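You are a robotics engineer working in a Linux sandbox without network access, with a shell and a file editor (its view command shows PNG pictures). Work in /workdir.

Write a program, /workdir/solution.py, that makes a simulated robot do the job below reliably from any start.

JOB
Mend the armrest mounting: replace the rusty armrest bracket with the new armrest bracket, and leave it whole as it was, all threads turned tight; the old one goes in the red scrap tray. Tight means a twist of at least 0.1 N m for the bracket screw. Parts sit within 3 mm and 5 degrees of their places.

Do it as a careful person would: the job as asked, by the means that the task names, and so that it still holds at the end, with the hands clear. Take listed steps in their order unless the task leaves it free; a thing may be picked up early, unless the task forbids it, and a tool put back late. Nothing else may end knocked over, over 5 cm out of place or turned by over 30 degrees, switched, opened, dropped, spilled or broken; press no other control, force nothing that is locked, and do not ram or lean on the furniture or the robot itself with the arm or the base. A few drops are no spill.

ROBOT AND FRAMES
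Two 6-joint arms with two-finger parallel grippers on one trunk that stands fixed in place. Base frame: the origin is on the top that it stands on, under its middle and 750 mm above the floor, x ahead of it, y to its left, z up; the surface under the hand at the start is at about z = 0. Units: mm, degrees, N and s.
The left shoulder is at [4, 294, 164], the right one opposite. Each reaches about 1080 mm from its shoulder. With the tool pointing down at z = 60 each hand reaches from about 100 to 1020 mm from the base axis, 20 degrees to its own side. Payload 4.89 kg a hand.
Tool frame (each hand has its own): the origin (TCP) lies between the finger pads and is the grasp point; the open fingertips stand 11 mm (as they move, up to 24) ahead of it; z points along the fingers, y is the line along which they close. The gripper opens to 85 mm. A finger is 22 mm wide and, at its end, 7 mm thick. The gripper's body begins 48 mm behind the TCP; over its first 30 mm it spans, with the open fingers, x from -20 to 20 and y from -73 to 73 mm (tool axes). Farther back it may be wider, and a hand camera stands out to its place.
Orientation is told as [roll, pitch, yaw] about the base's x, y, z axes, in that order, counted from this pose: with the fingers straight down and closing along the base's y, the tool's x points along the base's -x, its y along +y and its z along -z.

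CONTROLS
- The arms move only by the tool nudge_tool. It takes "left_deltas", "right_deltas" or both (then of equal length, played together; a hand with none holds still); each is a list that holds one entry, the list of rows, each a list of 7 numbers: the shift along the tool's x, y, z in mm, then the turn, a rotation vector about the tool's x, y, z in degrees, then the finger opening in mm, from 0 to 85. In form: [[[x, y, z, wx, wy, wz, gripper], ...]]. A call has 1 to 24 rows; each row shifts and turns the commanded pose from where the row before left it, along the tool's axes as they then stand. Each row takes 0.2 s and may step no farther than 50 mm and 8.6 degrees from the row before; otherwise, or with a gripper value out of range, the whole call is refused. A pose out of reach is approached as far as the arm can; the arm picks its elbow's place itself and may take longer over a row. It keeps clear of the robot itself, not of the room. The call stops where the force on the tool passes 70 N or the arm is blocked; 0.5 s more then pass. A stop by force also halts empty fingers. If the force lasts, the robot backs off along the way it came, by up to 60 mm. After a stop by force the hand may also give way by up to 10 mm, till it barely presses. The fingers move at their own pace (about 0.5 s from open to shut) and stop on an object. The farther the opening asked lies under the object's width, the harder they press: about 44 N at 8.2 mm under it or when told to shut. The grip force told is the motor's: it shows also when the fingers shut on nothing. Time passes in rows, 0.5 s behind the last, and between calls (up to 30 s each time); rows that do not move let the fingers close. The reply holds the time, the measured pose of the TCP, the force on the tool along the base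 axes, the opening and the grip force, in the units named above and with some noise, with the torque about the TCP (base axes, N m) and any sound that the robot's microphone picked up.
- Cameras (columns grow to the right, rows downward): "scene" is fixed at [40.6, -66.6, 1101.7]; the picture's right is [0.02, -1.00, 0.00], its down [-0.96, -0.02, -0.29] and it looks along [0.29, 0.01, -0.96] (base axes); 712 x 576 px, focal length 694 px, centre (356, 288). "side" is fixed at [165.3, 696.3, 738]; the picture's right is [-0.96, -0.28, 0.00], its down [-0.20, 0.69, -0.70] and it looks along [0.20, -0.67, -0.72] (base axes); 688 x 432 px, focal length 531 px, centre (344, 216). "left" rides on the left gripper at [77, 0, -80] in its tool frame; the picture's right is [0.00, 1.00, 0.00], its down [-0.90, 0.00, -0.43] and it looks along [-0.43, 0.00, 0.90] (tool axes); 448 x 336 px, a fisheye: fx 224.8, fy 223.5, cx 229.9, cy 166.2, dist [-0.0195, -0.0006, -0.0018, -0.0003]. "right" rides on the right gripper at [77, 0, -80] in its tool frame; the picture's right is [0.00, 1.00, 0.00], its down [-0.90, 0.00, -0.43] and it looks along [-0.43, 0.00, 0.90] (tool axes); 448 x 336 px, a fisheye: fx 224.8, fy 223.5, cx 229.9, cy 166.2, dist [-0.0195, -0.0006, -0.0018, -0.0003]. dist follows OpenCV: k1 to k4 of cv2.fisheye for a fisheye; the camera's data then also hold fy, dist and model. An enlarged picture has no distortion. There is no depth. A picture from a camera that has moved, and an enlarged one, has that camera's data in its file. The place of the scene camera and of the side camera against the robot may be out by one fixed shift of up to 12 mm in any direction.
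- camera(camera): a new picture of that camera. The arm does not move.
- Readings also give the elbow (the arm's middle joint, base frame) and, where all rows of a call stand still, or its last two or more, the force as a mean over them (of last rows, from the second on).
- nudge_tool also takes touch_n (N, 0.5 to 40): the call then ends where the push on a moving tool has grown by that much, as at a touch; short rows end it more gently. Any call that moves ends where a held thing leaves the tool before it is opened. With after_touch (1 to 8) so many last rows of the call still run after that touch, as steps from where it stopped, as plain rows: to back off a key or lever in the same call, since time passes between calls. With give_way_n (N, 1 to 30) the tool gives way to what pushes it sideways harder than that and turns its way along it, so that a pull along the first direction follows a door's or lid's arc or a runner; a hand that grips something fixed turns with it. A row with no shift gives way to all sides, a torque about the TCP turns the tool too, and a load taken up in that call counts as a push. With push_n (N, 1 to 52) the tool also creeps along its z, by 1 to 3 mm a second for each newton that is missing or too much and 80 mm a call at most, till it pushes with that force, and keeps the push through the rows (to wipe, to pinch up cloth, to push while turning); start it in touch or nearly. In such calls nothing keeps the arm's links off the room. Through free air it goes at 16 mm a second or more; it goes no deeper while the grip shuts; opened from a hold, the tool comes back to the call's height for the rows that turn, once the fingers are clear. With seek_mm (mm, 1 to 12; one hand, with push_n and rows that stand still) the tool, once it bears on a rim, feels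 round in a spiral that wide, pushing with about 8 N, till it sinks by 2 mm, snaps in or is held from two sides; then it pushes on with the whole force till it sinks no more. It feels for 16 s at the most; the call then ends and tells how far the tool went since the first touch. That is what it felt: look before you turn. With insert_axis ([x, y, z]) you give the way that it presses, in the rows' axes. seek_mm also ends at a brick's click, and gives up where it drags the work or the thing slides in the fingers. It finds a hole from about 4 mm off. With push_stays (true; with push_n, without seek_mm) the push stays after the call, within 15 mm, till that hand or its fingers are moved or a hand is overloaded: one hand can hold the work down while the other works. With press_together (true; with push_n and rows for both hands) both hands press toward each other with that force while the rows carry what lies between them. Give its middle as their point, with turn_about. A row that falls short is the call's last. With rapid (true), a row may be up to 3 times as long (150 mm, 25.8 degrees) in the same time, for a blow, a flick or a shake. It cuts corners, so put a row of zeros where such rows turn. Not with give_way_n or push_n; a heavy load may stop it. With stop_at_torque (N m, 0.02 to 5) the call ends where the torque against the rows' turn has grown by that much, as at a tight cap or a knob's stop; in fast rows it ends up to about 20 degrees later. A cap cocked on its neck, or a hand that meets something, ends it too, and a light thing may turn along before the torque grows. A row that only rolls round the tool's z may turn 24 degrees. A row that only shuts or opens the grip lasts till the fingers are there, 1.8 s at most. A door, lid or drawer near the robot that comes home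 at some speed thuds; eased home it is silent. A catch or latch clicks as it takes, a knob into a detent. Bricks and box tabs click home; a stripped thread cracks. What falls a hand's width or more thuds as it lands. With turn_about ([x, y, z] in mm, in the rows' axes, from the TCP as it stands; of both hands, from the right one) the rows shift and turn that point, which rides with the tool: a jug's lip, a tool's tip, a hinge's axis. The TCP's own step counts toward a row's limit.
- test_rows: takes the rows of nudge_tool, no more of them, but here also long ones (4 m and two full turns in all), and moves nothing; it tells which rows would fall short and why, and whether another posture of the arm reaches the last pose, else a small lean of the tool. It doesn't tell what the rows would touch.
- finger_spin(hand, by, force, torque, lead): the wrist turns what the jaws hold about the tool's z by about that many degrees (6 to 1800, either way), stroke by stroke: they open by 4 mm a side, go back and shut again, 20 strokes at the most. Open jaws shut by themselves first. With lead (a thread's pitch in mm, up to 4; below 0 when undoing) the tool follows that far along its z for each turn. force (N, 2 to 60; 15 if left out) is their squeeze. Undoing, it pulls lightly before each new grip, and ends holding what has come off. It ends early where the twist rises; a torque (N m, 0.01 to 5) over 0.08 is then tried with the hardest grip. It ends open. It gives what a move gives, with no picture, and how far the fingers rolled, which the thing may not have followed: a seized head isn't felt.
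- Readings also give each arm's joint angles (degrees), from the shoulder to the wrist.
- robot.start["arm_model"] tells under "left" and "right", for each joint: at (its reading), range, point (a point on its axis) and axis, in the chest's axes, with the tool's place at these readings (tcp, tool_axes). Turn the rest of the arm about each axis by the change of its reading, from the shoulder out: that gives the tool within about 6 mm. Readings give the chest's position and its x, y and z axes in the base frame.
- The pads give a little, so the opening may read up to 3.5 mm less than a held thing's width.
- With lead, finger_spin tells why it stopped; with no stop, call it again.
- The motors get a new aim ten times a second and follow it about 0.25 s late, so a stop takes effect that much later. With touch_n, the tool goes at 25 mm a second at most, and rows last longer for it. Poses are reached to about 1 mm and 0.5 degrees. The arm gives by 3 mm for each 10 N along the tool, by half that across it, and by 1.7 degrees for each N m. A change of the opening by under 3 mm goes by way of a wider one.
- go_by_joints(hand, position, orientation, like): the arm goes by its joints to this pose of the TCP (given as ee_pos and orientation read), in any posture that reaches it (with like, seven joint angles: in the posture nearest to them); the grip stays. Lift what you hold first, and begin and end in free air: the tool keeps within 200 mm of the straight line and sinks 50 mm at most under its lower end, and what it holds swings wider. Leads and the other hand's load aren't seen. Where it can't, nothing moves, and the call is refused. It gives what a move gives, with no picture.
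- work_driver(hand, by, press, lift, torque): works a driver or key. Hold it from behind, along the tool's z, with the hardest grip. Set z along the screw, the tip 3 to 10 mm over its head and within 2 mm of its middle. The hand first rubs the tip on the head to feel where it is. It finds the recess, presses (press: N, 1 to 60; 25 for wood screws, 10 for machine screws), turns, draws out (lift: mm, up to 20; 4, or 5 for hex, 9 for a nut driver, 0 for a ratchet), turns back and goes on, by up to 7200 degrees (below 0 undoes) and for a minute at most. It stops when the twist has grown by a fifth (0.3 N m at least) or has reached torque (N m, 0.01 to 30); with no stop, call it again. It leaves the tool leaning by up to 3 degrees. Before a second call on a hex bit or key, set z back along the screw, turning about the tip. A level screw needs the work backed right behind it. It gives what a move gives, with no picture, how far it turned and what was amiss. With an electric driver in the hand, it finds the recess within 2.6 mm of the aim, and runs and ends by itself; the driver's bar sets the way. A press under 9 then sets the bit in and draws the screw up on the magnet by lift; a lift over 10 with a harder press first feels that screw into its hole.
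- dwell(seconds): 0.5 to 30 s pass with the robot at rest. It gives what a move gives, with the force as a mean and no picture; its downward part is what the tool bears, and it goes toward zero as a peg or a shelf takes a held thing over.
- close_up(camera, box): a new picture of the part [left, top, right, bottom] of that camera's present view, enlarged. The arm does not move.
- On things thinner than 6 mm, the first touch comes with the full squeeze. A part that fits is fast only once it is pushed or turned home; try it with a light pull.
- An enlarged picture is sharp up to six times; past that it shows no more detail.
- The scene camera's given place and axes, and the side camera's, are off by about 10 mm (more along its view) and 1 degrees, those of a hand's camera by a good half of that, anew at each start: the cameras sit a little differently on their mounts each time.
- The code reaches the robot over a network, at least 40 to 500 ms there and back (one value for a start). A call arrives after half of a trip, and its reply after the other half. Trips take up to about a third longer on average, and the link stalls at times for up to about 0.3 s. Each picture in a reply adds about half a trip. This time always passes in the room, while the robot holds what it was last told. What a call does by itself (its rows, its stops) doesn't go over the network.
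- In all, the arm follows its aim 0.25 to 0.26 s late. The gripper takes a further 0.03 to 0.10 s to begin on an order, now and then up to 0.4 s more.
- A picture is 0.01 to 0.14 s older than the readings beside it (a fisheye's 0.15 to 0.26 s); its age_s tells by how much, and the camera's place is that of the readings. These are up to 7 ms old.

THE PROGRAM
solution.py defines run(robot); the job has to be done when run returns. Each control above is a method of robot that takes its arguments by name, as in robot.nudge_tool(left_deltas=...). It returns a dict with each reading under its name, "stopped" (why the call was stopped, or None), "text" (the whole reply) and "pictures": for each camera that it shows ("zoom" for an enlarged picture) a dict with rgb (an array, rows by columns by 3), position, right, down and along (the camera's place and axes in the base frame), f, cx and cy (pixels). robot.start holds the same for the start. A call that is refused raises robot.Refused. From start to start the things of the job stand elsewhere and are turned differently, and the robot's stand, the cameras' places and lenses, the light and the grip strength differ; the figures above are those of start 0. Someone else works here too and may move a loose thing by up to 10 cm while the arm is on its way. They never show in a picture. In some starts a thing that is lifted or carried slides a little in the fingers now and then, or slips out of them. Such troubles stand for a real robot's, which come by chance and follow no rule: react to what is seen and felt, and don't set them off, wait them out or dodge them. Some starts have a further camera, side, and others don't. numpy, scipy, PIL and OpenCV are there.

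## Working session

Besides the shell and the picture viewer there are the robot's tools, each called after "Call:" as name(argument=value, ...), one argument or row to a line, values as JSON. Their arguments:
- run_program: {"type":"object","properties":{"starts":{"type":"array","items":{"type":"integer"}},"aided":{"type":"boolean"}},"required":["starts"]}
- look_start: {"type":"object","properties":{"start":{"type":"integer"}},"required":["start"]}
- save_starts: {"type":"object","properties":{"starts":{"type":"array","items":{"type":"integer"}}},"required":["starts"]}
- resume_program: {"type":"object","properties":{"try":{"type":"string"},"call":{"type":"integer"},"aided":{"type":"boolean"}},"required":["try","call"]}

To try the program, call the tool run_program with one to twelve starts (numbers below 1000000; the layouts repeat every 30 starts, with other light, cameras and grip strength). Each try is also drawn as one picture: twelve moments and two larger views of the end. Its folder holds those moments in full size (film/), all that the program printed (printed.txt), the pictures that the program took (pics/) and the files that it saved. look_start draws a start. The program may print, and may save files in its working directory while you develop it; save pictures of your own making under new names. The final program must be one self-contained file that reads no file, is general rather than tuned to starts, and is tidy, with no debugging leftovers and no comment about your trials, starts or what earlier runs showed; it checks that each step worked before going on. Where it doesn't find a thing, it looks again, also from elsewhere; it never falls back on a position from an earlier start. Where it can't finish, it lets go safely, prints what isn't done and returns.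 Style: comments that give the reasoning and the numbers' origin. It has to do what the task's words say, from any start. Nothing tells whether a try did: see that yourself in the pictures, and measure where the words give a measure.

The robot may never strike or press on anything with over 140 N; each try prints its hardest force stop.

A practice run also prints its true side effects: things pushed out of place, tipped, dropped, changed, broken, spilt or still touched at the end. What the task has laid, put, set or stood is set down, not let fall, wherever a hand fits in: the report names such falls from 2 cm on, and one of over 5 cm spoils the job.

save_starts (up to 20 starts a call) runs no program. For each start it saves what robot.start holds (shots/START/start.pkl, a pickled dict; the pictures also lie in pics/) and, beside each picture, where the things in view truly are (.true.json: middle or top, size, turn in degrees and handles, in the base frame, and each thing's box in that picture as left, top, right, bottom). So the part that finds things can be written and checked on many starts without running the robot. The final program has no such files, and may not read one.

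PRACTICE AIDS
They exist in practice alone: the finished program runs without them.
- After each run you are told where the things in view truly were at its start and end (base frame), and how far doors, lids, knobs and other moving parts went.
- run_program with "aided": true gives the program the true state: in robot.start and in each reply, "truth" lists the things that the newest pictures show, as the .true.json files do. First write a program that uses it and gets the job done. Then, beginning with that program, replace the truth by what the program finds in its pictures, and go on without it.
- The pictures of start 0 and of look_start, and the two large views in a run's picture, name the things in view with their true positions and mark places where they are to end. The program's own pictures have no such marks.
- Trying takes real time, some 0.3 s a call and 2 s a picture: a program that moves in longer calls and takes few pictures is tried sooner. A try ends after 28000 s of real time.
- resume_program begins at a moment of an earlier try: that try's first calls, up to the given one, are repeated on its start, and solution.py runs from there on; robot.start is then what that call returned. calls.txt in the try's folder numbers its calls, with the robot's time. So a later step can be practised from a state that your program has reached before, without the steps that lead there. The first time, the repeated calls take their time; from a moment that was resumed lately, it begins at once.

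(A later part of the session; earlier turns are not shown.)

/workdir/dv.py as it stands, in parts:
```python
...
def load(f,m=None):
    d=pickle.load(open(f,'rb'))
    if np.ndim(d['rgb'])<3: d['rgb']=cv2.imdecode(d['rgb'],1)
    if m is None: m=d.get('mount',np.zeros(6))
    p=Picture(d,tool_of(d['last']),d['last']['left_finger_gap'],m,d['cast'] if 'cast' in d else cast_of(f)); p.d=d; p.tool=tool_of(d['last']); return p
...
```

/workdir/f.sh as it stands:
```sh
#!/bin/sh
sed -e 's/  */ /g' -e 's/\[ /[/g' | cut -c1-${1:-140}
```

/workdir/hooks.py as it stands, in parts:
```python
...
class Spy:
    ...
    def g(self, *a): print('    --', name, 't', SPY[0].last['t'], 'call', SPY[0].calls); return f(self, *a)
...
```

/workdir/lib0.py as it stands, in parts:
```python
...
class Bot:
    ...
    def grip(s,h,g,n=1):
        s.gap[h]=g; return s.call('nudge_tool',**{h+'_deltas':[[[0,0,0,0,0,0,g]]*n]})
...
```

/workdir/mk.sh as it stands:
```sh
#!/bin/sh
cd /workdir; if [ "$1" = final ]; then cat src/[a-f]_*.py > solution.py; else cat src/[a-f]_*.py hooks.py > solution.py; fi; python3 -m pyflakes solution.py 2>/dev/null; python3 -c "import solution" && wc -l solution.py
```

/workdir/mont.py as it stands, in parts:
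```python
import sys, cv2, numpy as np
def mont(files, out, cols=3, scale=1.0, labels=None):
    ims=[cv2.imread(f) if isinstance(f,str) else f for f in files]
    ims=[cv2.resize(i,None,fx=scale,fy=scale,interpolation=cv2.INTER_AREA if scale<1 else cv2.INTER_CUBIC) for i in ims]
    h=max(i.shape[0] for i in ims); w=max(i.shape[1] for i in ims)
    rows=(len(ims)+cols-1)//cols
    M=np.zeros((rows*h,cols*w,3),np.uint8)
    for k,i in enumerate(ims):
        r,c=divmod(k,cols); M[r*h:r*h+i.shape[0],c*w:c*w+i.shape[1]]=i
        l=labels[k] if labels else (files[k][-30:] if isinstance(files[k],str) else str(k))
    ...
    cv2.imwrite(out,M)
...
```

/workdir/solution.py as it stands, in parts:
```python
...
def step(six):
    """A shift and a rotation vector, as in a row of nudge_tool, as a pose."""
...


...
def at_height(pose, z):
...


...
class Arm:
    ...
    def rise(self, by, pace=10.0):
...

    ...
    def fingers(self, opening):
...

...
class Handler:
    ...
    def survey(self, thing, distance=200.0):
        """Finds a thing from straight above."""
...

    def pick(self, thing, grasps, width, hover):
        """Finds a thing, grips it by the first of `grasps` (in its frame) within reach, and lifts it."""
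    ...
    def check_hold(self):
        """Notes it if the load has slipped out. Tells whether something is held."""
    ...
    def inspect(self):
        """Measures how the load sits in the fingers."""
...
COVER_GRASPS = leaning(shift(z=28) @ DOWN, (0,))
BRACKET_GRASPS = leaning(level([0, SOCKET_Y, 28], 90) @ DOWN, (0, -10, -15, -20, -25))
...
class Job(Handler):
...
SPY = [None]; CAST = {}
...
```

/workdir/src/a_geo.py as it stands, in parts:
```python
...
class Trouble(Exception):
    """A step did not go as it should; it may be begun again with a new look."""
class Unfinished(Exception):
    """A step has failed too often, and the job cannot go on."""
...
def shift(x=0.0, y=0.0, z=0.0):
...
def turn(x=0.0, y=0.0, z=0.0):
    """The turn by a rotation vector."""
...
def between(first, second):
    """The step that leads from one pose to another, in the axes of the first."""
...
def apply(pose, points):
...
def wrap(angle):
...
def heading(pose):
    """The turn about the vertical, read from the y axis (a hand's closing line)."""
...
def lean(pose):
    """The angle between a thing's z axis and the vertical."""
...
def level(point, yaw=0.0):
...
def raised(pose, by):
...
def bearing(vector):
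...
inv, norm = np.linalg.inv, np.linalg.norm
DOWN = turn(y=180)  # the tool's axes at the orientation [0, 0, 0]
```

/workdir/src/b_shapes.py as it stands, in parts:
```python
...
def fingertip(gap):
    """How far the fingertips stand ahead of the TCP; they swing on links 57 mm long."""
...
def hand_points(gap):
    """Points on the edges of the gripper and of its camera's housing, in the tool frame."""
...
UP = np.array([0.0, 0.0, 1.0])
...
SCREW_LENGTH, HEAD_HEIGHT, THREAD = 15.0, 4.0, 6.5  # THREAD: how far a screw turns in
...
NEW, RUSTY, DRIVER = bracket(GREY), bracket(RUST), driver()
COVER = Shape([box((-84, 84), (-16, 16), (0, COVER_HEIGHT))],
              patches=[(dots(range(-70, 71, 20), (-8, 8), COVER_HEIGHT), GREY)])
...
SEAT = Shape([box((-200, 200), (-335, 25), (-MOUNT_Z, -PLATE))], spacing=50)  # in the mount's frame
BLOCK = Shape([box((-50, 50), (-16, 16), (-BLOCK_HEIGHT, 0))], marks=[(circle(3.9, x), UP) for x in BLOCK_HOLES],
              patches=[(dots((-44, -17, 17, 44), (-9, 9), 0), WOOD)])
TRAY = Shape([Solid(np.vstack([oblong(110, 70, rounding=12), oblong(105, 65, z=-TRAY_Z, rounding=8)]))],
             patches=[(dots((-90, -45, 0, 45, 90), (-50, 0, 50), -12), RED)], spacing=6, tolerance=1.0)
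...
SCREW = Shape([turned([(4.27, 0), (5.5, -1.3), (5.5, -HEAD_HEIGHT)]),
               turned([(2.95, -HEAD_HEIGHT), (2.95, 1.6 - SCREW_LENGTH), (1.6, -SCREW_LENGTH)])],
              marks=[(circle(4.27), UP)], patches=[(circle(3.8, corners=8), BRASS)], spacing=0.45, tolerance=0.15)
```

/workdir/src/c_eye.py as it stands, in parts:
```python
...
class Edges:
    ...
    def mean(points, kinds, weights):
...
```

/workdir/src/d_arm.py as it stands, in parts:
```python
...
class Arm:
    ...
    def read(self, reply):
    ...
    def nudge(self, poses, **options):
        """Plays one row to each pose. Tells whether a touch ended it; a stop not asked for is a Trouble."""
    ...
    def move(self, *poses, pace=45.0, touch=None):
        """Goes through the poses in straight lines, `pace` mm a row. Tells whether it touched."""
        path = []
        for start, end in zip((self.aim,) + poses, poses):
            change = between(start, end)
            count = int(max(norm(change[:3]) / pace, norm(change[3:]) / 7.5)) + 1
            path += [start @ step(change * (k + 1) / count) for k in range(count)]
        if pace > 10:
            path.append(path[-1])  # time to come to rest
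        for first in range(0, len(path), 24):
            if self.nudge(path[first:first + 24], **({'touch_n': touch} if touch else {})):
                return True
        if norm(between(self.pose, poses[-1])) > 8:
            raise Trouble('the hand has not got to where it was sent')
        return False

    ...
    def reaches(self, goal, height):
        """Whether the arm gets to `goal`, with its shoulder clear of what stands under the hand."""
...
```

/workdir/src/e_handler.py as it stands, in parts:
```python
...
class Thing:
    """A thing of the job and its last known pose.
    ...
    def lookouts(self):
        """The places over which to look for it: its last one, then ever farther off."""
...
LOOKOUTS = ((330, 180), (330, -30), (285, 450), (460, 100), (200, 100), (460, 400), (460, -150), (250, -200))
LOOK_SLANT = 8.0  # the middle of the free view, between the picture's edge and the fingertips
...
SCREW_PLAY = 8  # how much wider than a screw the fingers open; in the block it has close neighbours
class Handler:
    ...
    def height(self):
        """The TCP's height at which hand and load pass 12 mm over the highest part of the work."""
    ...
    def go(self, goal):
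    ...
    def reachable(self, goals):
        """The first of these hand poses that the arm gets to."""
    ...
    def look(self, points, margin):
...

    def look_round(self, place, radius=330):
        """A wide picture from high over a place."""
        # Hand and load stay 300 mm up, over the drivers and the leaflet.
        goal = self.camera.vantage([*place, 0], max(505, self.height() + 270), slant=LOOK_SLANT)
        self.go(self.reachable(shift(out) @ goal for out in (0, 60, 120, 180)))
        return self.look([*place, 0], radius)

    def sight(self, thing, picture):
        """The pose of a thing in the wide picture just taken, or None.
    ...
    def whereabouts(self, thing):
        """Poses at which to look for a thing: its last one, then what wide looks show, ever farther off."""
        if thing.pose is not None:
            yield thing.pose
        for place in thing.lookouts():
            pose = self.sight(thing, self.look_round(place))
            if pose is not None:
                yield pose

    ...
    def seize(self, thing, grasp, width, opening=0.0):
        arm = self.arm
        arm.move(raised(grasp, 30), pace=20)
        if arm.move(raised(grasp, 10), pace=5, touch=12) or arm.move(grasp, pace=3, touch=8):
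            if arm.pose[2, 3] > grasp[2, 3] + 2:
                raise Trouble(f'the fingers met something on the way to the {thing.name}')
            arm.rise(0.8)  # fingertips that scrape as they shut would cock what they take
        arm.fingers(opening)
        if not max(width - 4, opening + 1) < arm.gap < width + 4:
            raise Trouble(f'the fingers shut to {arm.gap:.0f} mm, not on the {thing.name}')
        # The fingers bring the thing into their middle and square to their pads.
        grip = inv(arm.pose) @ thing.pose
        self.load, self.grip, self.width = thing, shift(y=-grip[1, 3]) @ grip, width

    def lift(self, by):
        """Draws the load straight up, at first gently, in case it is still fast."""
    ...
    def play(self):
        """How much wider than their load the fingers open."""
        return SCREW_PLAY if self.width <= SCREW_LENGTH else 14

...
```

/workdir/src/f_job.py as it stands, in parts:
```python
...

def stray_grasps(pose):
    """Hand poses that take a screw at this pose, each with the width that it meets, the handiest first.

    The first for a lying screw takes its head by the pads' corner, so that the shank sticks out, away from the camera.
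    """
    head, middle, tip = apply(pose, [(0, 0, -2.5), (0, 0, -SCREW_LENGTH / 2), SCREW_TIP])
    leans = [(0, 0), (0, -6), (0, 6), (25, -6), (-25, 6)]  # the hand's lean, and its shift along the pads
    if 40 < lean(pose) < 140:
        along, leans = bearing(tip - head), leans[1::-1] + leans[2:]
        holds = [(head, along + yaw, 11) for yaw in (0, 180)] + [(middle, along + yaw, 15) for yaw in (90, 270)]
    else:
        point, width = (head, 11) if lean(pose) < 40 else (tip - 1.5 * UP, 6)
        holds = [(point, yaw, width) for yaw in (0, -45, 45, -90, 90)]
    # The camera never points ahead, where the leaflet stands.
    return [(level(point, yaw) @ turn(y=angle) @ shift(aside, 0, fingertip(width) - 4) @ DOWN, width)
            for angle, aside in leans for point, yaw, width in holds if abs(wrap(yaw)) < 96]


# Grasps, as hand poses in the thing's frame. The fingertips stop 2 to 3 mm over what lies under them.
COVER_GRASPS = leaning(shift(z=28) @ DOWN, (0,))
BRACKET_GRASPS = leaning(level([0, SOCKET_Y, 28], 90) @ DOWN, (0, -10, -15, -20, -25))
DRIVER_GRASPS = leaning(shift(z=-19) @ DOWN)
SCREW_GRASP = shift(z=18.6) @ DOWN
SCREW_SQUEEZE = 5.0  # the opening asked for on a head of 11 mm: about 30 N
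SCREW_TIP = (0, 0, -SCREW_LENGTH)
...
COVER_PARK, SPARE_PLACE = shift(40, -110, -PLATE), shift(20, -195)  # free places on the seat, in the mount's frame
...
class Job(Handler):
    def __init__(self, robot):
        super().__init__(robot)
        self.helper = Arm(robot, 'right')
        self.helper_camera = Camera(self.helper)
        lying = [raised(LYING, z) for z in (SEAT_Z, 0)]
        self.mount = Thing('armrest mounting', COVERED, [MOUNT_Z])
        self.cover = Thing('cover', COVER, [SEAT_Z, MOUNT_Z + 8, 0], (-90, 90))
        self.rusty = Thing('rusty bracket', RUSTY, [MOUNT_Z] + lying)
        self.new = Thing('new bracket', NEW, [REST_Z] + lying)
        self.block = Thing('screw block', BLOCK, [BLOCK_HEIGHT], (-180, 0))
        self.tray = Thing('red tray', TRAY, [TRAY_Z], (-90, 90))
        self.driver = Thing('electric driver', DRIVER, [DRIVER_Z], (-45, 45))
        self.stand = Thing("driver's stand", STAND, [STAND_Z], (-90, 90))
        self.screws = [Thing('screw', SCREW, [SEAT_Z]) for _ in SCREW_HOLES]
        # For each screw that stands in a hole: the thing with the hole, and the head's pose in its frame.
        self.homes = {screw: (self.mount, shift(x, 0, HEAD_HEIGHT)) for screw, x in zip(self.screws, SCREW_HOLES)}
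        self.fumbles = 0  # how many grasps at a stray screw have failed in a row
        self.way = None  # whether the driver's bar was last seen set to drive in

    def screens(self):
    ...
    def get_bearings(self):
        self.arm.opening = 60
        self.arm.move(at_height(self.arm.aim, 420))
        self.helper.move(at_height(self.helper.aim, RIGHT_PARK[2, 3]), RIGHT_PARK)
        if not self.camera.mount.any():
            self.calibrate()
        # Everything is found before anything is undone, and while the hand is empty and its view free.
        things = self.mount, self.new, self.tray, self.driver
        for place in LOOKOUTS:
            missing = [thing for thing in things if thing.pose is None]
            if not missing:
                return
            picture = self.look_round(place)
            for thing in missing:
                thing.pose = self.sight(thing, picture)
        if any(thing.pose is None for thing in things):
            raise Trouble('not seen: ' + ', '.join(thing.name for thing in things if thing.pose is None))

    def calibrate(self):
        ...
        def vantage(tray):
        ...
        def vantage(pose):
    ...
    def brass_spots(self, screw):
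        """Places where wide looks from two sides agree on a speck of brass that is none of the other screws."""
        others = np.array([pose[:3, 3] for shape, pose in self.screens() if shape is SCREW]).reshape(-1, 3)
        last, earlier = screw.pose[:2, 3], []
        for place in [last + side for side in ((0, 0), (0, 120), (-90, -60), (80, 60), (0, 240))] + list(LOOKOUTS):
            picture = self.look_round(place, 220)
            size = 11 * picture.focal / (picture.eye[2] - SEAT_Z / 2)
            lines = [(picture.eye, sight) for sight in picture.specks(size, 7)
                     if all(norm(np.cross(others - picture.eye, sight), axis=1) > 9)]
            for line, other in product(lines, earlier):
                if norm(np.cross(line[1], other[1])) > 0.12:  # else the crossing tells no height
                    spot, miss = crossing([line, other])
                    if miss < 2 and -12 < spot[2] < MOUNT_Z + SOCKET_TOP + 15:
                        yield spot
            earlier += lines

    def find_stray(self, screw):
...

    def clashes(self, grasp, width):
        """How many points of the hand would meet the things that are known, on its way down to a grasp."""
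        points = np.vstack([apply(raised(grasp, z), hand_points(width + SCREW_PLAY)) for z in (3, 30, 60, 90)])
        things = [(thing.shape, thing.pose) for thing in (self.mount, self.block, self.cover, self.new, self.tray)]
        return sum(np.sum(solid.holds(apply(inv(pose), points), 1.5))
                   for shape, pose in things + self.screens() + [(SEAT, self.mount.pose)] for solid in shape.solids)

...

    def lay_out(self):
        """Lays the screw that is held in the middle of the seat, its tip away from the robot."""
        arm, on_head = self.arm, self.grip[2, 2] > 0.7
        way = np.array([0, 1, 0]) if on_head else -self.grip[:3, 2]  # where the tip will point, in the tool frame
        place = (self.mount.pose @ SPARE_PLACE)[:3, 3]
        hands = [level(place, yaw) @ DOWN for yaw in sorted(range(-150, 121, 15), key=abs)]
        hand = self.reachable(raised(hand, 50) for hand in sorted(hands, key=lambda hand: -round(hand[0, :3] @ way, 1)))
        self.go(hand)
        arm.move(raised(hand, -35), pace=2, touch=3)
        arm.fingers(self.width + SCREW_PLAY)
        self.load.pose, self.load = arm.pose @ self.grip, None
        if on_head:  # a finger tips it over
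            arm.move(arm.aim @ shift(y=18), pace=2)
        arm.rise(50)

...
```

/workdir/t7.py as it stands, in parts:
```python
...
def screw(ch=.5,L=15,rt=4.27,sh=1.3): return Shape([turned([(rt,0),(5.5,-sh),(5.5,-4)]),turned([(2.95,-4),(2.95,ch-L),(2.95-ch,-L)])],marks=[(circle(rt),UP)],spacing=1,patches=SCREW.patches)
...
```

```bash
cd /workdir && for s in 1 2 4 5 6 7 9; do echo == $s; awk '/dropped/{f=1} f' runs/045_start$s/dev.txt | grep -E "dropped|BRASS|trouble|-- (lay|stand)|grip t|NONE|stopped|done: screw" | sed -e 's/F \[.*gap/gap/' | ./f.sh 110; done
```

```text
== 1
 dropped 0 486 170
 p038 BRASS OK [488.5 154.5 5.7] tilt 75 to 110 err [1. -0.7 -0.2] tilt 74
trouble: the fingers met something on the way to the screw [t 251, call 158]
 p043 BRASS OK [487.6 154.4 6. ] tilt 75 to 100 err [1.3 -0.5 0. ] tilt 74
 grip t 283.6 [484.9, 160.3, 27.0] [-0.6, -25.3, 10.5] gap 15.0 
 -- lay_out t 286.4 call 184
 p048 BRASS OK [421.8 -181.5 76.5] tilt 75 to -0 err [1. -0.5 0.6] tilt 74
 grip t 329.1 [418.2, -181.5, 97.5] [0.4, 0.2, 0.0] gap 10.4 
 -- stand_up t 332.0 call 212
 p050 SCREW NONE [339.6 7.2 99.9] -89.5 [0.67, 0.79] [1.0] err [-0.4 -1.4 -0.5] tilt 11/12
 grip t 373.2 [340.9, 4.9, 103.5] [0.4, -0.1, 0.0] gap 10.2 
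done: screw 1 taken out [t 392, call 252]
 grip t 403.4 [405.2, 5.0, 104.8] [-0.1, 0.0, 0.1] gap 10.1 
 dropped 1 417 139
 p062 BRASS OK [417.4 140.4 15. ] tilt 0 to -180 err [1.4 0.4 -0.5] tilt 0
 grip t 442.0 [412.9, 144.6, 32.6] [0.1, 0.0, -45.2] gap 10.8 
done: screw 2 taken out [t 461, call 299]
 grip t 472.4 [471.9, 5.0, 103.9] [0.0, 0.1, 0.1] gap 10.8 
 dropped 2 484 2
 p072 BRASS OK [486.9 17.7 81.7] tilt 75 to -100 err [0.7 -0.4 0.8] tilt 74
 grip t 505.6 [485.5, 9.2, 103.4] [0.0, -0.1, 80.0] gap 10.9 
 -- lay_out t 508.5 call 335
 p077 BRASS OK [419.1 -194.1 76.6] tilt 75 to 30 err [1.4 -0.5 0.6] tilt 74
 grip t 555.2 [415.3, -195.7, 96.5] [-0.2, 0.2, 30.0] gap 10.4 
 -- stand_up t 558.2 call 365
 p079 SCREW NONE [339.8 7.5 99.8] -90.2 [0.69, 0.78] [1.0] err [-0.2 -0. -0.5] tilt 11/12
 grip t 592.3 [340.1, 5.2, 103.9] [-0.2, -0.3, 0.3] gap 10.8 
done: screw 3 taken out [t 611, call 399]
== 2
 dropped 0 456 196
 p039 BRASS OK [457.4 112.2 6. ] tilt 75 to 90 err [1.4 0.5 0. ] tilt 73
 grip t 268.1 [458.8, 118.9, 25.3] [0.0, 0.1, -90.2] gap 4.4 
trouble: the fingers shut to 4 mm, not on the screw [t 268, call 164]
 p044 BRASS OK [374.5 156.7 6. ] tilt 75 to 180 err [1.2 -0.3 0.1] tilt 75
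 grip t 307.3 [366.9, 163.2, 25.5] [-0.1, 0.0, -89.6] gap 15.8 
 -- lay_out t 310.3 call 190
 p049 BRASS OK [420.1 -183.2 76. ] tilt 75 to -0 err [1.3 -0.2 0.1] tilt 75
 grip t 358.2 [415.9, -182.6, 96.0] [-0.2, 0.3, 0.1] gap 10.3 
 -- stand_up t 362.2 call 219
 grip t 398.6 [340.8, 5.1, 104.0] [0.3, 0.1, -0.2] gap 10.6 
done: screw 1 taken out [t 417, call 253]
 grip t 429.4 [405.8, 5.6, 104.5] [-0.3, -0.1, 0.2] gap 11.0 
 dropped 1 464 105
 p063 BRASS OK [464.7 103.2 14.7] tilt 0 to -180 err [0.7 0.2 -0.8] tilt 0
 grip t 468.3 [468.3, 103.2, 32.0] [-0.3, 25.2, -0.3] gap 10.4 
 -- lay_out t 471.4 call 289
 p068 BRASS OK [420.1 -191.2 76.3] tilt 75 to -0 err [1.4 -0.2 0.4] tilt 74
 grip t 513.9 [415.4, -190.8, 95.0] [0.2, 0.0, -0.3] gap 10.8 
 -- stand_up t 517.7 call 317
 grip t 552.7 [339.7, 5.2, 103.4] [0.1, 0.4, 0.1] gap 10.5 
done: screw 2 taken out [t 571, call 350]
 grip t 582.8 [471.2, 5.1, 103.2] [-0.3, -0.2, 0.0] gap 11.0 
 dropped 2 399 41
 p082 BRASS OK [377.1 24.2 81.3] tilt 75 to 40 err [0.6 -0.2 0.4] tilt 75
 grip t 618.9 [378.2, 25.4, 101.1] [0.0, 0.0, 39.9] gap 10.8 
 -- lay_out t 621.9 call 386
 p087 BRASS OK [422.8 -190.5 76. ] tilt 75 to -0 err [1.1 -0.5 0.1] tilt 75
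 grip t 663.2 [418.0, -189.6, 95.3] [0.3, 0.4, 0.3] gap 10.7 
 -- stand_up t 666.0 call 414
 grip t 701.4 [338.9, 5.3, 104.2] [0.0, 0.0, 0.3] gap 10.3 
done: screw 3 taken out [t 720, call 448]
== 4
 dropped 0 457 174
 p039 BRASS NONE [303.1 211.6 60.9] tilt 0 to -180 
 p042 BRASS OK [457.7 171.5 26.5] tilt 0 to -180 err [0.7 -0.5 -1. ] tilt 0
 grip t 283.6 [458.5, 171.0, 45.8] [-0.2, 0.0, 0.1] gap 10.8 
done: screw 1 taken out [t 302, call 181]
 grip t 314.1 [405.5, 4.6, 104.8] [-0.1, 0.2, 0.1] gap 10.6 
 dropped 1 473 152
 p052 BRASS OK [492.1 128. 6. ] tilt 75 to 130 err [1.4 -0.4 0. ] tilt 74
 grip t 353.3 [486.2, 135.7, 26.0] [0.3, -0.5, -49.9] gap 10.8 
 -- lay_out t 356.1 call 217
 p057 BRASS OK [426.8 -191.9 85.1] tilt 0 to -180 err [0.8 -0.9 -0.4] tilt 0
 grip t 402.1 [427.0, -190.2, 103.0] [-0.1, 0.1, -0.1] gap 10.5 
done: screw 2 taken out [t 423, call 257]
 grip t 439.9 [472.3, 5.4, 103.6] [-0.1, 0.0, 0.3] gap 10.8 
 dropped 2 337 -6
 p067 BRASS OK [340.8 6. 80.6] tilt 75 to -110 err [0.3 -0.8 0.7] tilt 82
 grip t 475.2 [337.5, -1.9, 101.2] [-0.3, -0.3, 69.9] gap 10.9 
 -- lay_out t 478.1 call 293
 p072 BRASS OK [420.4 -196.8 75.9] tilt 75 to 30 err [0.7 -1.1 -0.1] tilt 74
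 grip t 526.4 [416.1, -197.8, 96.1] [0.1, 0.0, 30.2] gap 11.0 
 -- stand_up t 529.2 call 323
 grip t 566.2 [340.1, 5.2, 103.0] [-0.3, 0.1, 0.2] gap 10.9 
done: screw 3 taken out [t 585, call 357]
== 5
 dropped 0 483 62
 p043 BRASS OK [517.2 57.2 5.9] tilt 75 to -110 err [-0.3 -0.6 -0.1] tilt 74
trouble: the fingers met something on the way to the screw [t 274, call 162]
 p048 BRASS OK [517.2 57.4 6.4] tilt 75 to -110 err [-0.3 -0.5 0.5] tilt 74
 grip t 311.9 [509.3, 52.8, 24.9] [-0.2, -0.1, -20.0] gap 14.9 
 -- lay_out t 315.0 call 187
trouble: it is out of reach [t 328, call 196]
trouble: it is out of reach [t 332, call 202]
trouble: it is out of reach [t 336, call 208]
trouble: it is out of reach [t 340, call 214]
trouble: it is out of reach [t 344, call 220]
trouble: it is out of reach [t 347, call 226]
stopped: it is out of reach [t 350, call 228]
not done: screw 1 taken out; drop; screw 2 taken out; drop; screw 3 taken out [t 350, call 228]
== 6
 dropped 0 486 138
 p038 BRASS OK [494.6 148.9 6.7] tilt 75 to -160 err [-1.2 0.4 0.7] tilt 74
 grip t 255.0 [489.4, 146.6, 27.5] [-0.4, -24.5, 20.4] gap 10.4 
 -- lay_out t 257.9 call 160
 p043 BRASS OK [429.5 -237.5 76.7] tilt 75 to 30 err [-0.3 0.2 0.7] tilt 74
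 grip t 304.3 [426.8, -239.9, 96.6] [-0.1, 0.0, 30.0] gap 10.3 
 -- stand_up t 307.0 call 190
 grip t 343.7 [338.8, -45.0, 104.4] [-0.1, -0.3, -0.2] gap 10.5 
 p049 SCREW NONE [460.9 172.6 38.6] -0.1 [0.71, 0.74] [1.0] err [-1.1 -0.4 0.1] tilt 0/0
done: screw 1 taken out [t 364, call 224]
 grip t 376.7 [404.3, -45.5, 103.7] [0.2, 0.2, -0.2] gap 10.7 
 dropped 1 456 84
 p057 BRASS OK [451.2 41.8 6.4] tilt 75 to -80 err [-0.6 0.7 0.4] tilt 75
trouble: the fingers met something on the way to the screw [t 410, call 256]
 p062 BRASS OK [451.3 41.9 5.7] tilt 75 to -80 err [-0.4 0.7 -0.2] tilt 75
trouble: the fingers met something on the way to the screw [t 438, call 277]
 p067 BRASS OK [451.3 41.7 5.9] tilt 75 to -80 err [-0.5 0.5 -0.1] tilt 75
trouble: the fingers met something on the way to the screw [t 468, call 298]
 p072 BRASS OK [451.2 41.7 6.1] tilt 75 to -80 err [-0.5 0.6 0.2] tilt 75
 grip t 502.8 [451.2, 41.9, 26.5] [0.0, -25.1, -79.8] gap 10.4 
 -- lay_out t 505.5 call 324
 p077 BRASS OK [412.1 -240.5 76.4] tilt 75 to -0 err [-0.7 -0.5 0.5] tilt 75
 grip t 545.4 [408.0, -241.2, 95.8] [0.1, 0.3, 0.0] gap 10.9 
 -- stand_up t 548.1 call 352
 grip t 581.7 [337.2, -45.6, 104.2] [0.3, -0.4, 0.1] gap 10.7 
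done: screw 2 taken out [t 601, call 385]
 grip t 612.2 [469.7, -44.5, 104.1] [-0.3, 0.1, 0.1] gap 10.4 
 dropped 2 387 -49
 p091 BRASS OK [387.2 -49.8 90.4] tilt 0 to -180 err [-0.8 0.2 -0.1] tilt 0
 grip t 647.6 [387.6, -50.3, 108.3] [0.1, -0.3, 0.1] gap 10.9 
 p093 SCREW NONE [462.8 104.9 38.6] 0.0 [0.62, 0.72] [1.0] err [-1.2 -0.2 0.1] tilt 1/0
done: screw 3 taken out [t 666, call 432]
== 7
 dropped 0 503 181
 p038 BRASS OK [502.3 181.4 14.6] tilt 0 to -180 err [0.3 0.4 -0.9] tilt 0
 grip t 241.1 [502.0, 182.4, 33.1] [0.2, 0.0, -0.1] gap 10.5 
done: screw 1 taken out [t 275, call 186]
 grip t 286.4 [405.9, 5.1, 104.2] [0.5, -0.3, 0.2] gap 10.9 
 dropped 1 431 111
 p048 BRASS OK [431.3 110.8 14.9] tilt 0 to -180 
 grip t 320.6 [433.5, 113.1, 33.1] [-0.1, 25.0, 45.1] gap 10.9 
 -- lay_out t 323.3 call 222
 p053 BRASS OK [421.8 -189.4 76. ] tilt 75 to -0 err [1.1 -0.4 0. ] tilt 73
 grip t 361.7 [418.7, -188.8, 95.4] [-0.3, 0.2, 0.4] gap 10.6 
 -- stand_up t 364.5 call 250
 grip t 398.9 [339.3, 5.4, 104.1] [0.0, -0.1, -0.2] gap 10.7 
done: screw 2 taken out [t 416, call 284]
 grip t 426.1 [471.7, 5.2, 104.3] [-0.2, -0.1, -0.1] gap 10.7 
 dropped 2 398 14
 p067 BRASS OK [403.5 8. 81.4] tilt 75 to 110 err [1. -0.2 0.5] tilt 74
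 grip t 462.8 [400.5, 15.5, 101.5] [0.0, 0.2, -70.2] gap 10.7 
 -- lay_out t 465.4 call 321
 p072 BRASS OK [419.7 -193.1 75.9] tilt 75 to 30 err [1. 0.5 -0. ] tilt 74
 grip t 506.4 [416.4, -195.2, 96.2] [0.0, 0.1, 30.3] gap 10.9 
 -- stand_up t 509.6 call 350
 grip t 542.4 [340.0, 5.3, 104.6] [0.2, 0.0, -0.2] gap 10.8 
done: screw 3 taken out [t 561, call 384]
== 9
 dropped 0 499 205
 p039 BRASS OK [506.9 218.6 5.7] tilt 75 to -110 err [0.4 0.8 -0.3] tilt 74
 grip t 238.9 [503.9, 211.8, 25.1] [0.1, 0.1, -20.3] gap 15.4 
 -- lay_out t 241.5 call 161
 p044 BRASS OK [419.2 -189.1 75.8] tilt 75 to -0 err [0.4 -0.1 -0.1] tilt 74
 grip t 282.9 [415.3, -189.4, 95.8] [-0.1, -0.2, 0.0] gap 10.5 
 -- stand_up t 285.5 call 189
 p046 SCREW NONE [339.1 8.8 102.1] -89.9 [0.69, 0.8] [1.0] err [0.1 0.2 -0.2] tilt 11/12
 grip t 319.0 [339.4, 5.4, 103.8] [-0.2, -0.1, -0.1] gap 10.3 
done: screw 1 taken out [t 337, call 223]
 grip t 347.6 [404.7, 5.8, 103.8] [-0.4, 0.1, 0.4] gap 10.7 
 dropped 1 422 78
 p058 BRASS OK [437.2 162.7 5.4] tilt 75 to -110 err [0.7 -0.1 -0.6] tilt 74
 grip t 382.5 [429.7, 158.1, 24.5] [-0.1, -0.2, -20.0] gap 15.2 
 -- lay_out t 385.3 call 259
 p063 BRASS OK [418.8 -183.8 75.7] tilt 75 to -0 err [1. 0.2 -0.2] tilt 74
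 grip t 426.5 [415.2, -184.2, 96.4] [0.1, -0.3, 0.1] gap 10.5 
 -- stand_up t 429.6 call 287
 grip t 474.7 [339.1, 6.1, 104.9] [-0.4, 0.4, 0.0] gap 10.3 
done: screw 2 taken out [t 492, call 332]
 grip t 502.1 [471.2, 5.3, 104.6] [0.1, 0.4, 0.0] gap 10.5 
 dropped 2 485 -3
 p077 BRASS OK [487. -4.1 90. ] tilt 0 to -180 err [1. -0.1 -0.5] tilt 0
 grip t 535.2 [486.3, -4.2, 107.9] [-0.1, -0.4, 0.1] gap 10.9 
done: screw 3 taken out [t 552, call 379]
```

```bash
cd /workdir && cat dv.py | head -40; python3 - <<'E'
import json,glob,numpy as np
rows=[]
for s in range(30):
    T={}
    for f in glob.glob(f'shots/{s}/pics/*.true.json')+glob.glob(f'shots/{s}/*.true.json'):
        d=json.load(open(f))
        for t in (d if isinstance(d,list) else d.get('things',d)): T[t['name']]=t
    if s==0: print(T['seat leaflet'],T['bracket rest'])
    if 'seat leaflet' in T and 'screw block' in T:
        l,b=T['seat leaflet'],T['screw block']
        rows.append((s,round(l['centre'][0]-b['centre'][0]),round(l['centre'][1]-b['centre'][1]),round(l['yaw']+90),l.get('tilt')))
print(rows)
E
```

```text
"""offline helpers"""
import pickle,glob,numpy as np,cv2
from mont import mont
for f in sorted(glob.glob('/workdir/src/[a-f]_*.py')): exec(compile(open(f).read(),f,'exec'))
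def tool_of(l,h='left'):
    T=shift(*l[h+'_ee_pos']); T[:3,:3]=Rotation.from_euler('xyz',l[h+'_orientation'],degrees=True).as_matrix(); return T@DOWN
import re,types
@cache
def _cast(s):
    g=glob.glob(f'/workdir/shots/{s}/start.pkl')
    if not g: return np.zeros(2)
    st=pickle.load(open(g[0],'rb')); return Camera(types.SimpleNamespace(robot=types.SimpleNamespace(start=st),side='left',pose=tool_of(st))).cast
def cast_of(f): return _cast(int(re.search(r'start(\d+)',f).group(1)))
def load(f,m=None):
    d=pickle.load(open(f,'rb'))
    if np.ndim(d['rgb'])<3: d['rgb']=cv2.imdecode(d['rgb'],1)
    if m is None: m=d.get('mount',np.zeros(6))
    p=Picture(d,tool_of(d['last']),d['last']['left_finger_gap'],m,d['cast'] if 'cast' in d else cast_of(f)); p.d=d; p.tool=tool_of(d['last']); return p
def u8(o): return np.ascontiguousarray(np.clip(np.nan_to_num(o),0,255).astype('u1')[...,::-1])
def draw(p,items,z=1.5,grip=False,gain=1.):
    im=cv2.resize(u8(np.asarray(p.d['rgb'],float)*gain),None,fx=z,fy=z,interpolation=cv2.INTER_CUBIC)
    for sh,T in items:
        e=Edges(p,sh,T,.7); px=p.pixels(apply(T,e.points)); ok=(np.abs(e.misses(T))<np.maximum(.4,e.scale))&(e.clear>.3)
        for q,o in zip(px,ok): cv2.circle(im,tuple(((q+.5)*z*16-8).astype(int).tolist()),int(8*z),(0,255,0) if o else (255,0,255),-1,cv2.LINE_AA,4)
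    if grip:
        for T,s in p.screens[1:]:
            for a,b,_,_ in s.edges():
                u=p.pixels(apply(T,[a,b]))*z; cv2.line(im,tuple(u[0].astype(int).tolist()),tuple(u[1].astype(int).tolist()),(255,255,0),1)
    return im
def ortho(p,T,hx,hy,res):
    a,b=np.meshgrid(np.arange(-hx,hx+1e-6,res),np.arange(-hy,hy+1e-6,res)); return p.colours(p.pixels(apply(T,np.stack([a,-b,0*a],-1))))
def tpose(t):
    n=t['name']; c=np.array(t['centre'],float); y=t['yaw']
    if 'armrest bracket' in n: return level(c,y+90)@shift(0,-25,-4)
    if n=='screw cover': return level(c,y+90)@shift(z=-8.5)
    if n=='screw block': return level(c,y)@shift(z=6)
    if 'tray' in n: return level([c[0],c[1],25],y+90)
    if n.startswith('electric'): return level(c,y)@shift(z=67)
np.set_printoptions(precision=2,suppress=True,linewidth=170)
{'name': 'seat leaflet', 'centre': [628.0, 211.0, 133.0], 'size': [420.0, 193.0, 265.0], 'yaw': -91.0, 'tilt': 0, 'foot_top_z': [0.0, 265.0], 'box': [158, 136, 413, 289]} {'name': 'bracket rest', 'centre': [304.0, 89.0, 14.0], 'size': [115.0, 190.0, 28.0], 'yaw': -105.0, 'tilt': 0, 'foot_top_z': [0.0, 28.0], 'box': [181, -21, 273, 79]}
[(0, 163, 121, -1, 0), (1, 136, 149, -2, 0), (2, 157, 135, -1, 0), (3, 148, 163, 5, 0), (4, 141, 164, 1, 0), (5, 155, 117, 2, 0), (6, 154, 189, -1, 0), (7, 137, 149, 1, 0), (8, 146, 187, -3, 0), (9, 149, 178, 0, 0), (10, 160, 128, -1, 0), (11, 147, 191, 0, 0), (12, 130, 116, 0, 0), (13, 148, 140, -5, 0), (14, 149, 130, 3, 0), (15, 165, 124, 0, 0), (16, 157, 134, 0, 0), (17, 157, 184, 1, 0), (18, 152, 195, -2, 0), (19, 140, 151, 2, 0), (20, 141, 102, 0, 0), (21, 144, 155, 0, 0), (22, 152, 189, -3, 0), (23, 142, 158, 1, 0), (24, 146, 159, 5, 0), (25, 155, 173, 0, 0), (26, 146, 160, 3, 0), (27, 158, 199, -1, 0), (28, 152, 116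, 2, 0), (29, 144, 175, 0, 0)]
```

```bash
cd /workdir && cp -r src /tmp/src_045 && python3 - <<'E'
def sub(f,a,b):
    s=open(f).read(); assert s.count(a)==1,(f,a,s.count(a)); open(f,'w').write(s.replace(a,b))
J='src/f_job.py'; H='src/e_handler.py'; A='src/d_arm.py'
s=open(J).read()
i=s.index('def stray_grasps'); j=s.index('# Grasps, as hand poses')
s=s[:i]+'''def stray_grasps(pose):
    """Hand poses that take a screw at this pose, the handiest first, each with its opening and the width that it holds.

    The first for a lying screw takes its head by the pads' corner, so that the shank sticks out, away from the camera.
    """
    head, middle, tip = apply(pose, [(0, 0, -2.5), (0, 0, -SCREW_LENGTH / 2), SCREW_TIP])
    yaws = (0, -90, 90, -30, 30, -60, 60)
    # The hand's lean and its shift along the pads; the pads' lower corner stays over the ground.
    leans = [(0, 0), (0, -6), (0, 6), (25, -6), (-25, 6), (0, -9), (0, 9), (40, -7.5), (-40, 7.5)]
    if 40 < lean(pose) < 140:
        along, leans = bearing(tip - head), leans[1::-1] + leans[2:]
        holds = [(head, along), (head, along + 180)] + [(middle, yaw) for yaw in (along + 90, along - 90, *yaws)]
    else:
        holds = [(head if lean(pose) < 40 else tip - 1.5 * UP, yaw) for yaw in yaws]
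    for (angle, aside), (point, yaw) in product(leans, holds):
        grasp = level(point, yaw) @ turn(y=angle) @ shift(aside, 0, fingertip(11) - 4) @ DOWN
        x, y, z = apply(inv(grasp) @ pose, SCREW.points).T
        inside = (abs(x) < 11) & (z < fingertip(11))
        width = 11 if np.mean(inside[SCREW.owner == 0]) > 0.2 else 6  # the head's, or the shank's
        if abs(wrap(yaw)) < 96:  # the camera never points ahead, where the leaflet stands
            yield grasp @ shift(y=(y[inside].min() + y[inside].max()) / 2), np.ptp(y[inside]) + 9, width


'''+s[j:]
i=s.index('    def clashes'); j=s.index('    def lay_out')
s=s[:i]+'''    def clashes(self, grasp, opening):
        """How many points of the hand would meet the things that are known, on its way down to a grasp."""
        points = np.vstack([apply(raised(grasp, z), hand_points(round(opening))) for z in (3, 30, 60, 90)])
        things = [(thing.shape, thing.pose) for thing in (self.mount, self.block, self.cover, self.new, self.tray)]
        return sum(np.sum(solid.holds(apply(inv(pose), points), 1.0))
                   for shape, pose in things + self.screens() + [(SEAT, self.mount.pose)] for solid in shape.solids)

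    def recover(self, screw):
        """Finds a stray screw and picks it up as it stands or lies, by a grasp that has room."""
        def drawbacks(choice):
            return self.clashes(*choice[:2]) + sum(10 * (norm(between(choice[0], old)) < 20) for old in self.fumbles)

        screw.pose = self.find_stray(screw)
        for grasp, opening, width in sorted(stray_grasps(screw.pose), key=drawbacks):
            if self.arm.reaches(grasp, self.height()):
                self.fumbles.append(grasp)
                self.arm.opening = opening
                self.go(raised(grasp, 40))
                if lean(screw.pose) < 1:  # a screw that is round has no heading of its own
                    screw.pose = level(screw.pose[:3, 3], heading(grasp))
                self.seize(screw, grasp, width, width - 6.0)
                self.lift(25)
                self.fumbles.clear()
                return
        raise Unfinished('a screw lies out of reach')

'''+s[j:]
open(J,'w').write(s)
sub(J,"self.fumbles = 0  # how many grasps at a stray screw have failed in a row","self.fumbles = []  # the grasps at a stray screw that have just failed")
sub(J,"""        for place in LOOKOUTS:
            missing = [thing for thing in things if thing.pose is None]
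            if not missing:
                return
            picture = self.look_round(place)
            for thing in missing:
                thing.pose = self.sight(thing, picture)
        if any(thing.pose is None for thing in things):
            raise Trouble('not seen: ' + ', '.join(thing.name for thing in things if thing.pose is None))
""","""        for picture in self.wide_looks(LOOKOUTS):
            for thing in things:
                if thing.pose is None:
                    thing.pose = self.sight(thing, picture)
            if all(thing.pose is not None for thing in things):
                return
        raise Trouble('not seen: ' + ', '.join(thing.name for thing in things if thing.pose is None))
""")
sub(J,"""        last, earlier = screw.pose[:2, 3], []
        for place in [last + side for side in ((0, 0), (0, 120), (-90, -60), (80, 60), (0, 240))] + list(LOOKOUTS):
            picture = self.look_round(place, 220)
""","""        near = screw.pose[:2, 3] + [(0, 0), (0, 120), (-90, -60), (80, 60), (0, 240)]
        earlier = []
        for picture in self.wide_looks([*near, *LOOKOUTS], 220):
""")
sub(H,'''    def look_round(self, place, radius=330):
        """A wide picture from high over a place."""
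        # Hand and load stay 300 mm up, over the drivers and the leaflet.
        goal = self.camera.vantage([*place, 0], max(505, self.height() + 270), slant=LOOK_SLANT)
        self.go(self.reachable(shift(out) @ goal for out in (0, 60, 120, 180)))
        return self.look([*place, 0], radius)
''','''    def wide_looks(self, places, radius=330):
        """Wide pictures from high over these places, or from as near as the arm gets."""
        for place in places:
            # Hand and load stay 300 mm up, over the drivers and the leaflet.
            over = self.camera.vantage([*place, 0], max(505, self.height() + 270), slant=LOOK_SLANT)
            for side in ((0, 0), (60, 0), (0, 60), (120, 0), (0, 120), (180, 0), (-60, 180)):
                if self.arm.reaches(shift(*side) @ over, self.height()):
                    self.go(shift(*side) @ over)
                    yield self.look([*place, 0], radius)
                    break
''')
sub(H,"""        for place in thing.lookouts():
            pose = self.sight(thing, self.look_round(place))
""","""        for picture in self.wide_looks(thing.lookouts()):
            pose = self.sight(thing, picture)
""")
sub(H,"< arm.gap < width + 4:","< arm.gap < width + 7:")
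sub(H,"self.load, self.grip, self.width = thing, shift(y=-grip[1, 3]) @ grip, width","self.load, self.grip, self.width = thing, shift(y=-grip[1, 3]) @ grip, max(width, arm.gap)")
sub(H,"return SCREW_PLAY if self.width <= SCREW_LENGTH else 14","return SCREW_PLAY if self.width < 20 else 14")
sub(H,"tries=7","tries=9")
sub(A,"""        if norm(between(self.pose, poses[-1])) > 8:
""","""        # A long move may end up to 2 % of its length off, and a short one makes that up.
        if 5 < norm(between(self.pose, poses[-1])) < 20 and not touch:
            self.nudge([poses[-1]] * 2)
        if norm(between(self.pose, poses[-1])) > 8:
""")
E
./mk.sh; cat > t21.py <<'E'
from dv import *
import time
class J(Job):
    def __init__(s,m,others):
        s.mount=Thing('',RUSTY,[0]); s.mount.pose=level([*m,75]); s.block=Thing('',BLOCK,[0]); s.block.pose=level([m[0]+60,m[1]+185,12],-90)
        s.cover=Thing('',COVER,[0]); s.cover.pose=s.mount.pose@COVER_PARK; s.new=Thing('',NEW,[0]); s.new.pose=level([200,100,33]); s.tray=Thing('',TRAY,[0]); s.tray.pose=level([280,350,25]); s.homes={}
def lying(p,b): return shift(*p)@turn(z=b)@turn(y=-75)
for name,m,pose in [('8',(355,-45),lying((433.4,142.7,5.9),-20)),('11',(405,-95),lying((435.9,61.5,5.7),50)),('6',(405,-45),lying((451.2,41.8,6),-80)),('1',(405,5),lying((488.5,154.5,5.7),110)),
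   ('par',(405,5),lying((443.3,180,5.7),90)),('diag',(405,5),lying((443.3,180,5.7),135)),('wall',(405,5),lying((470,36,5.7),0)),('wall2',(405,5),lying((470,36,5.7),60)),('up',(405,5),level((443,180,15))),('head',(405,5),level((443,180,0))@turn(x=180)),('free',(405,5),lying((420,-190,76),10)),('plate',(405,5),lying((440,-25,76),10))]:
    j=J(m,[]); t=time.time(); G=list(stray_grasps(pose)); C=[j.clashes(*g[:2]) for g in G]; o=np.argsort(C,kind='stable')
    print(name,len(G),'%.1fs'%(time.time()-t),'zero',sum(c==0 for c in C),[ (int(C[k]),round(heading(G[k][0])),round(180-lean(G[k][0])),round(G[k][1]),G[k][2]) for k in o[:4]])
E
python3 t21.py
```

```text
1641 solution.py
8 81 0.2s zero 2 [(0, 0, 0, 21, 11), (0, 0, 0, 20, 6), (4, 0, 25, 21, 11), (4, 0, 40, 21, 11)]
11 81 0.2s zero 2 [(0, 0, 0, 24, 11), (0, 0, 0, 24, 11), (4, 0, 25, 24, 11), (4, 0, 40, 24, 11)]
6 81 0.2s zero 2 [(0, 30, 25, 25, 11), (0, 30, 40, 25, 11), (1, 60, 40, 23, 11), (2, 60, 25, 23, 11)]
1 81 0.2s zero 1 [(0, 0, 0, 25, 11), (6, -30, 0, 23, 11), (6, 0, 40, 25, 11), (9, 0, 25, 25, 11)]
par 90 0.2s zero 2 [(0, 0, 0, 25, 11), (0, 0, 0, 25, 11), (8, 0, 25, 25, 11), (8, 0, 25, 25, 11)]
diag 81 0.2s zero 4 [(0, 0, 0, 24, 11), (0, 0, 25, 24, 11), (0, 0, 0, 24, 11), (0, 0, 40, 24, 11)]
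wall 90 0.2s zero 0 [(95, -90, 0, 25, 11), (95, -90, 0, 25, 11), (95, 90, 0, 25, 11), (95, 90, 0, 25, 11)]
wall2 81 0.2s zero 0 [(58, -90, 0, 22, 6), (58, 90, 0, 22, 6), (72, 60, 40, 20, 11), (95, 60, 0, 15, 6)]
up 63 0.1s zero 5 [(0, 0, 25, 20, 11), (0, 0, 25, 20, 11), (0, 0, 0, 20, 11), (0, 0, 40, 20, 11)]
head 63 0.1s zero 5 [(0, 0, 25, 15, 6), (0, 0, 25, 15, 6), (0, 0, 0, 15, 6), (0, 0, 40, 15, 6)]
free 81 0.2s zero 73 [(0, 10, 0, 20, 11), (0, -80, 0, 25, 11), (0, 0, 0, 20, 11), (0, -90, 0, 25, 11)]
plate 81 0.2s zero 3 [(0, 90, 0, 25, 11), (0, -90, 0, 25, 11), (0, 90, 40, 25, 11), (2, -90, 40, 25, 11)]
```

```bash
cd /workdir && cat > x9.py <<'E'

# experiment: drop the new bracket and the cover on the paths of the brackets, then find and pick them again
def tell(tag, name):
    for t in SPY[0].truth or []:
        if t['name'] == name and t['centre'][1] > -290: print('  TRUE', tag, t['centre'], 'yaw', t['yaw'], 'tilt', t['tilt'], t.get('size'))
def drop(self, k):
    rng = np.random.default_rng(int(abs(SPY[0].start['left_ee_pos'][0] * 10)) + k)
    arm = self.arm; m = self.mount.pose
    thing = self.cover if k < 2 else self.new
    if not self.load:
        if k < 2:
            if self.cover.pose is None: self.cover.pose = self.survey(self.mount)
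            self.pick(self.cover, COVER_GRASPS, 32, 40); self.lift(30); self.mount.shape = RUSTY
        else:
            self.pick(self.new, BRACKET_GRASPS, 48, 45); self.lift(35)
    if not hasattr(self, 'rest') and k >= 2: self.rest = self.new.pose
    self.inspect()
    if k < 2: a, b, z = m, m @ COVER_PARK, self.height()
    elif k % 2 == 0: a, b, z = self.rest, m, self.height()
    else: a, b, z = m, level(self.tray.pose[:3, 3], 0), 290
    share = rng.uniform(0.1, 0.9); p = a @ step(between(a, b) * share)
    goal = level([*p[:2, 3], 0], heading(p)) @ inv(self.grip); goal = at_height(goal, z)
    self.go(self.reachable(shift(o) @ goal for o in (0, 50, 100)))
    arm.fingers(self.width + 12); arm.gap, g = 0, arm.gap; self.check_hold(); arm.gap = g; arm.rise(30)
    print('  dropped', thing.name, k, goal[:3, 3])
    for pic in self.wide_looks([thing.pose[:2, 3]]): tell('p%03d' % SPY[0].n, 'screw cover' if k < 2 else 'armrest bracket')
_steps = Job.steps
def steps(self):
    S = list(_steps(self))
    yield S[0]
    yield 'drop', self.drop, 0
    yield 'drop', self.drop, 1
    yield S[1]
    for k in range(2, 6): yield 'drop', self.drop, k
    yield 'pick', self.pick, self.new, BRACKET_GRASPS, 48, 45
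Job.steps, Job.drop = steps, drop
_persist = Job.persist
Job.persist = lambda self, *a, **k: _persist(self, *a, tries=3)
Job.give_up = lambda self: None
E
./mk.sh; cat x9.py >> solution.py; python3 -c "import solution"
```

```text
1641 solution.py
```

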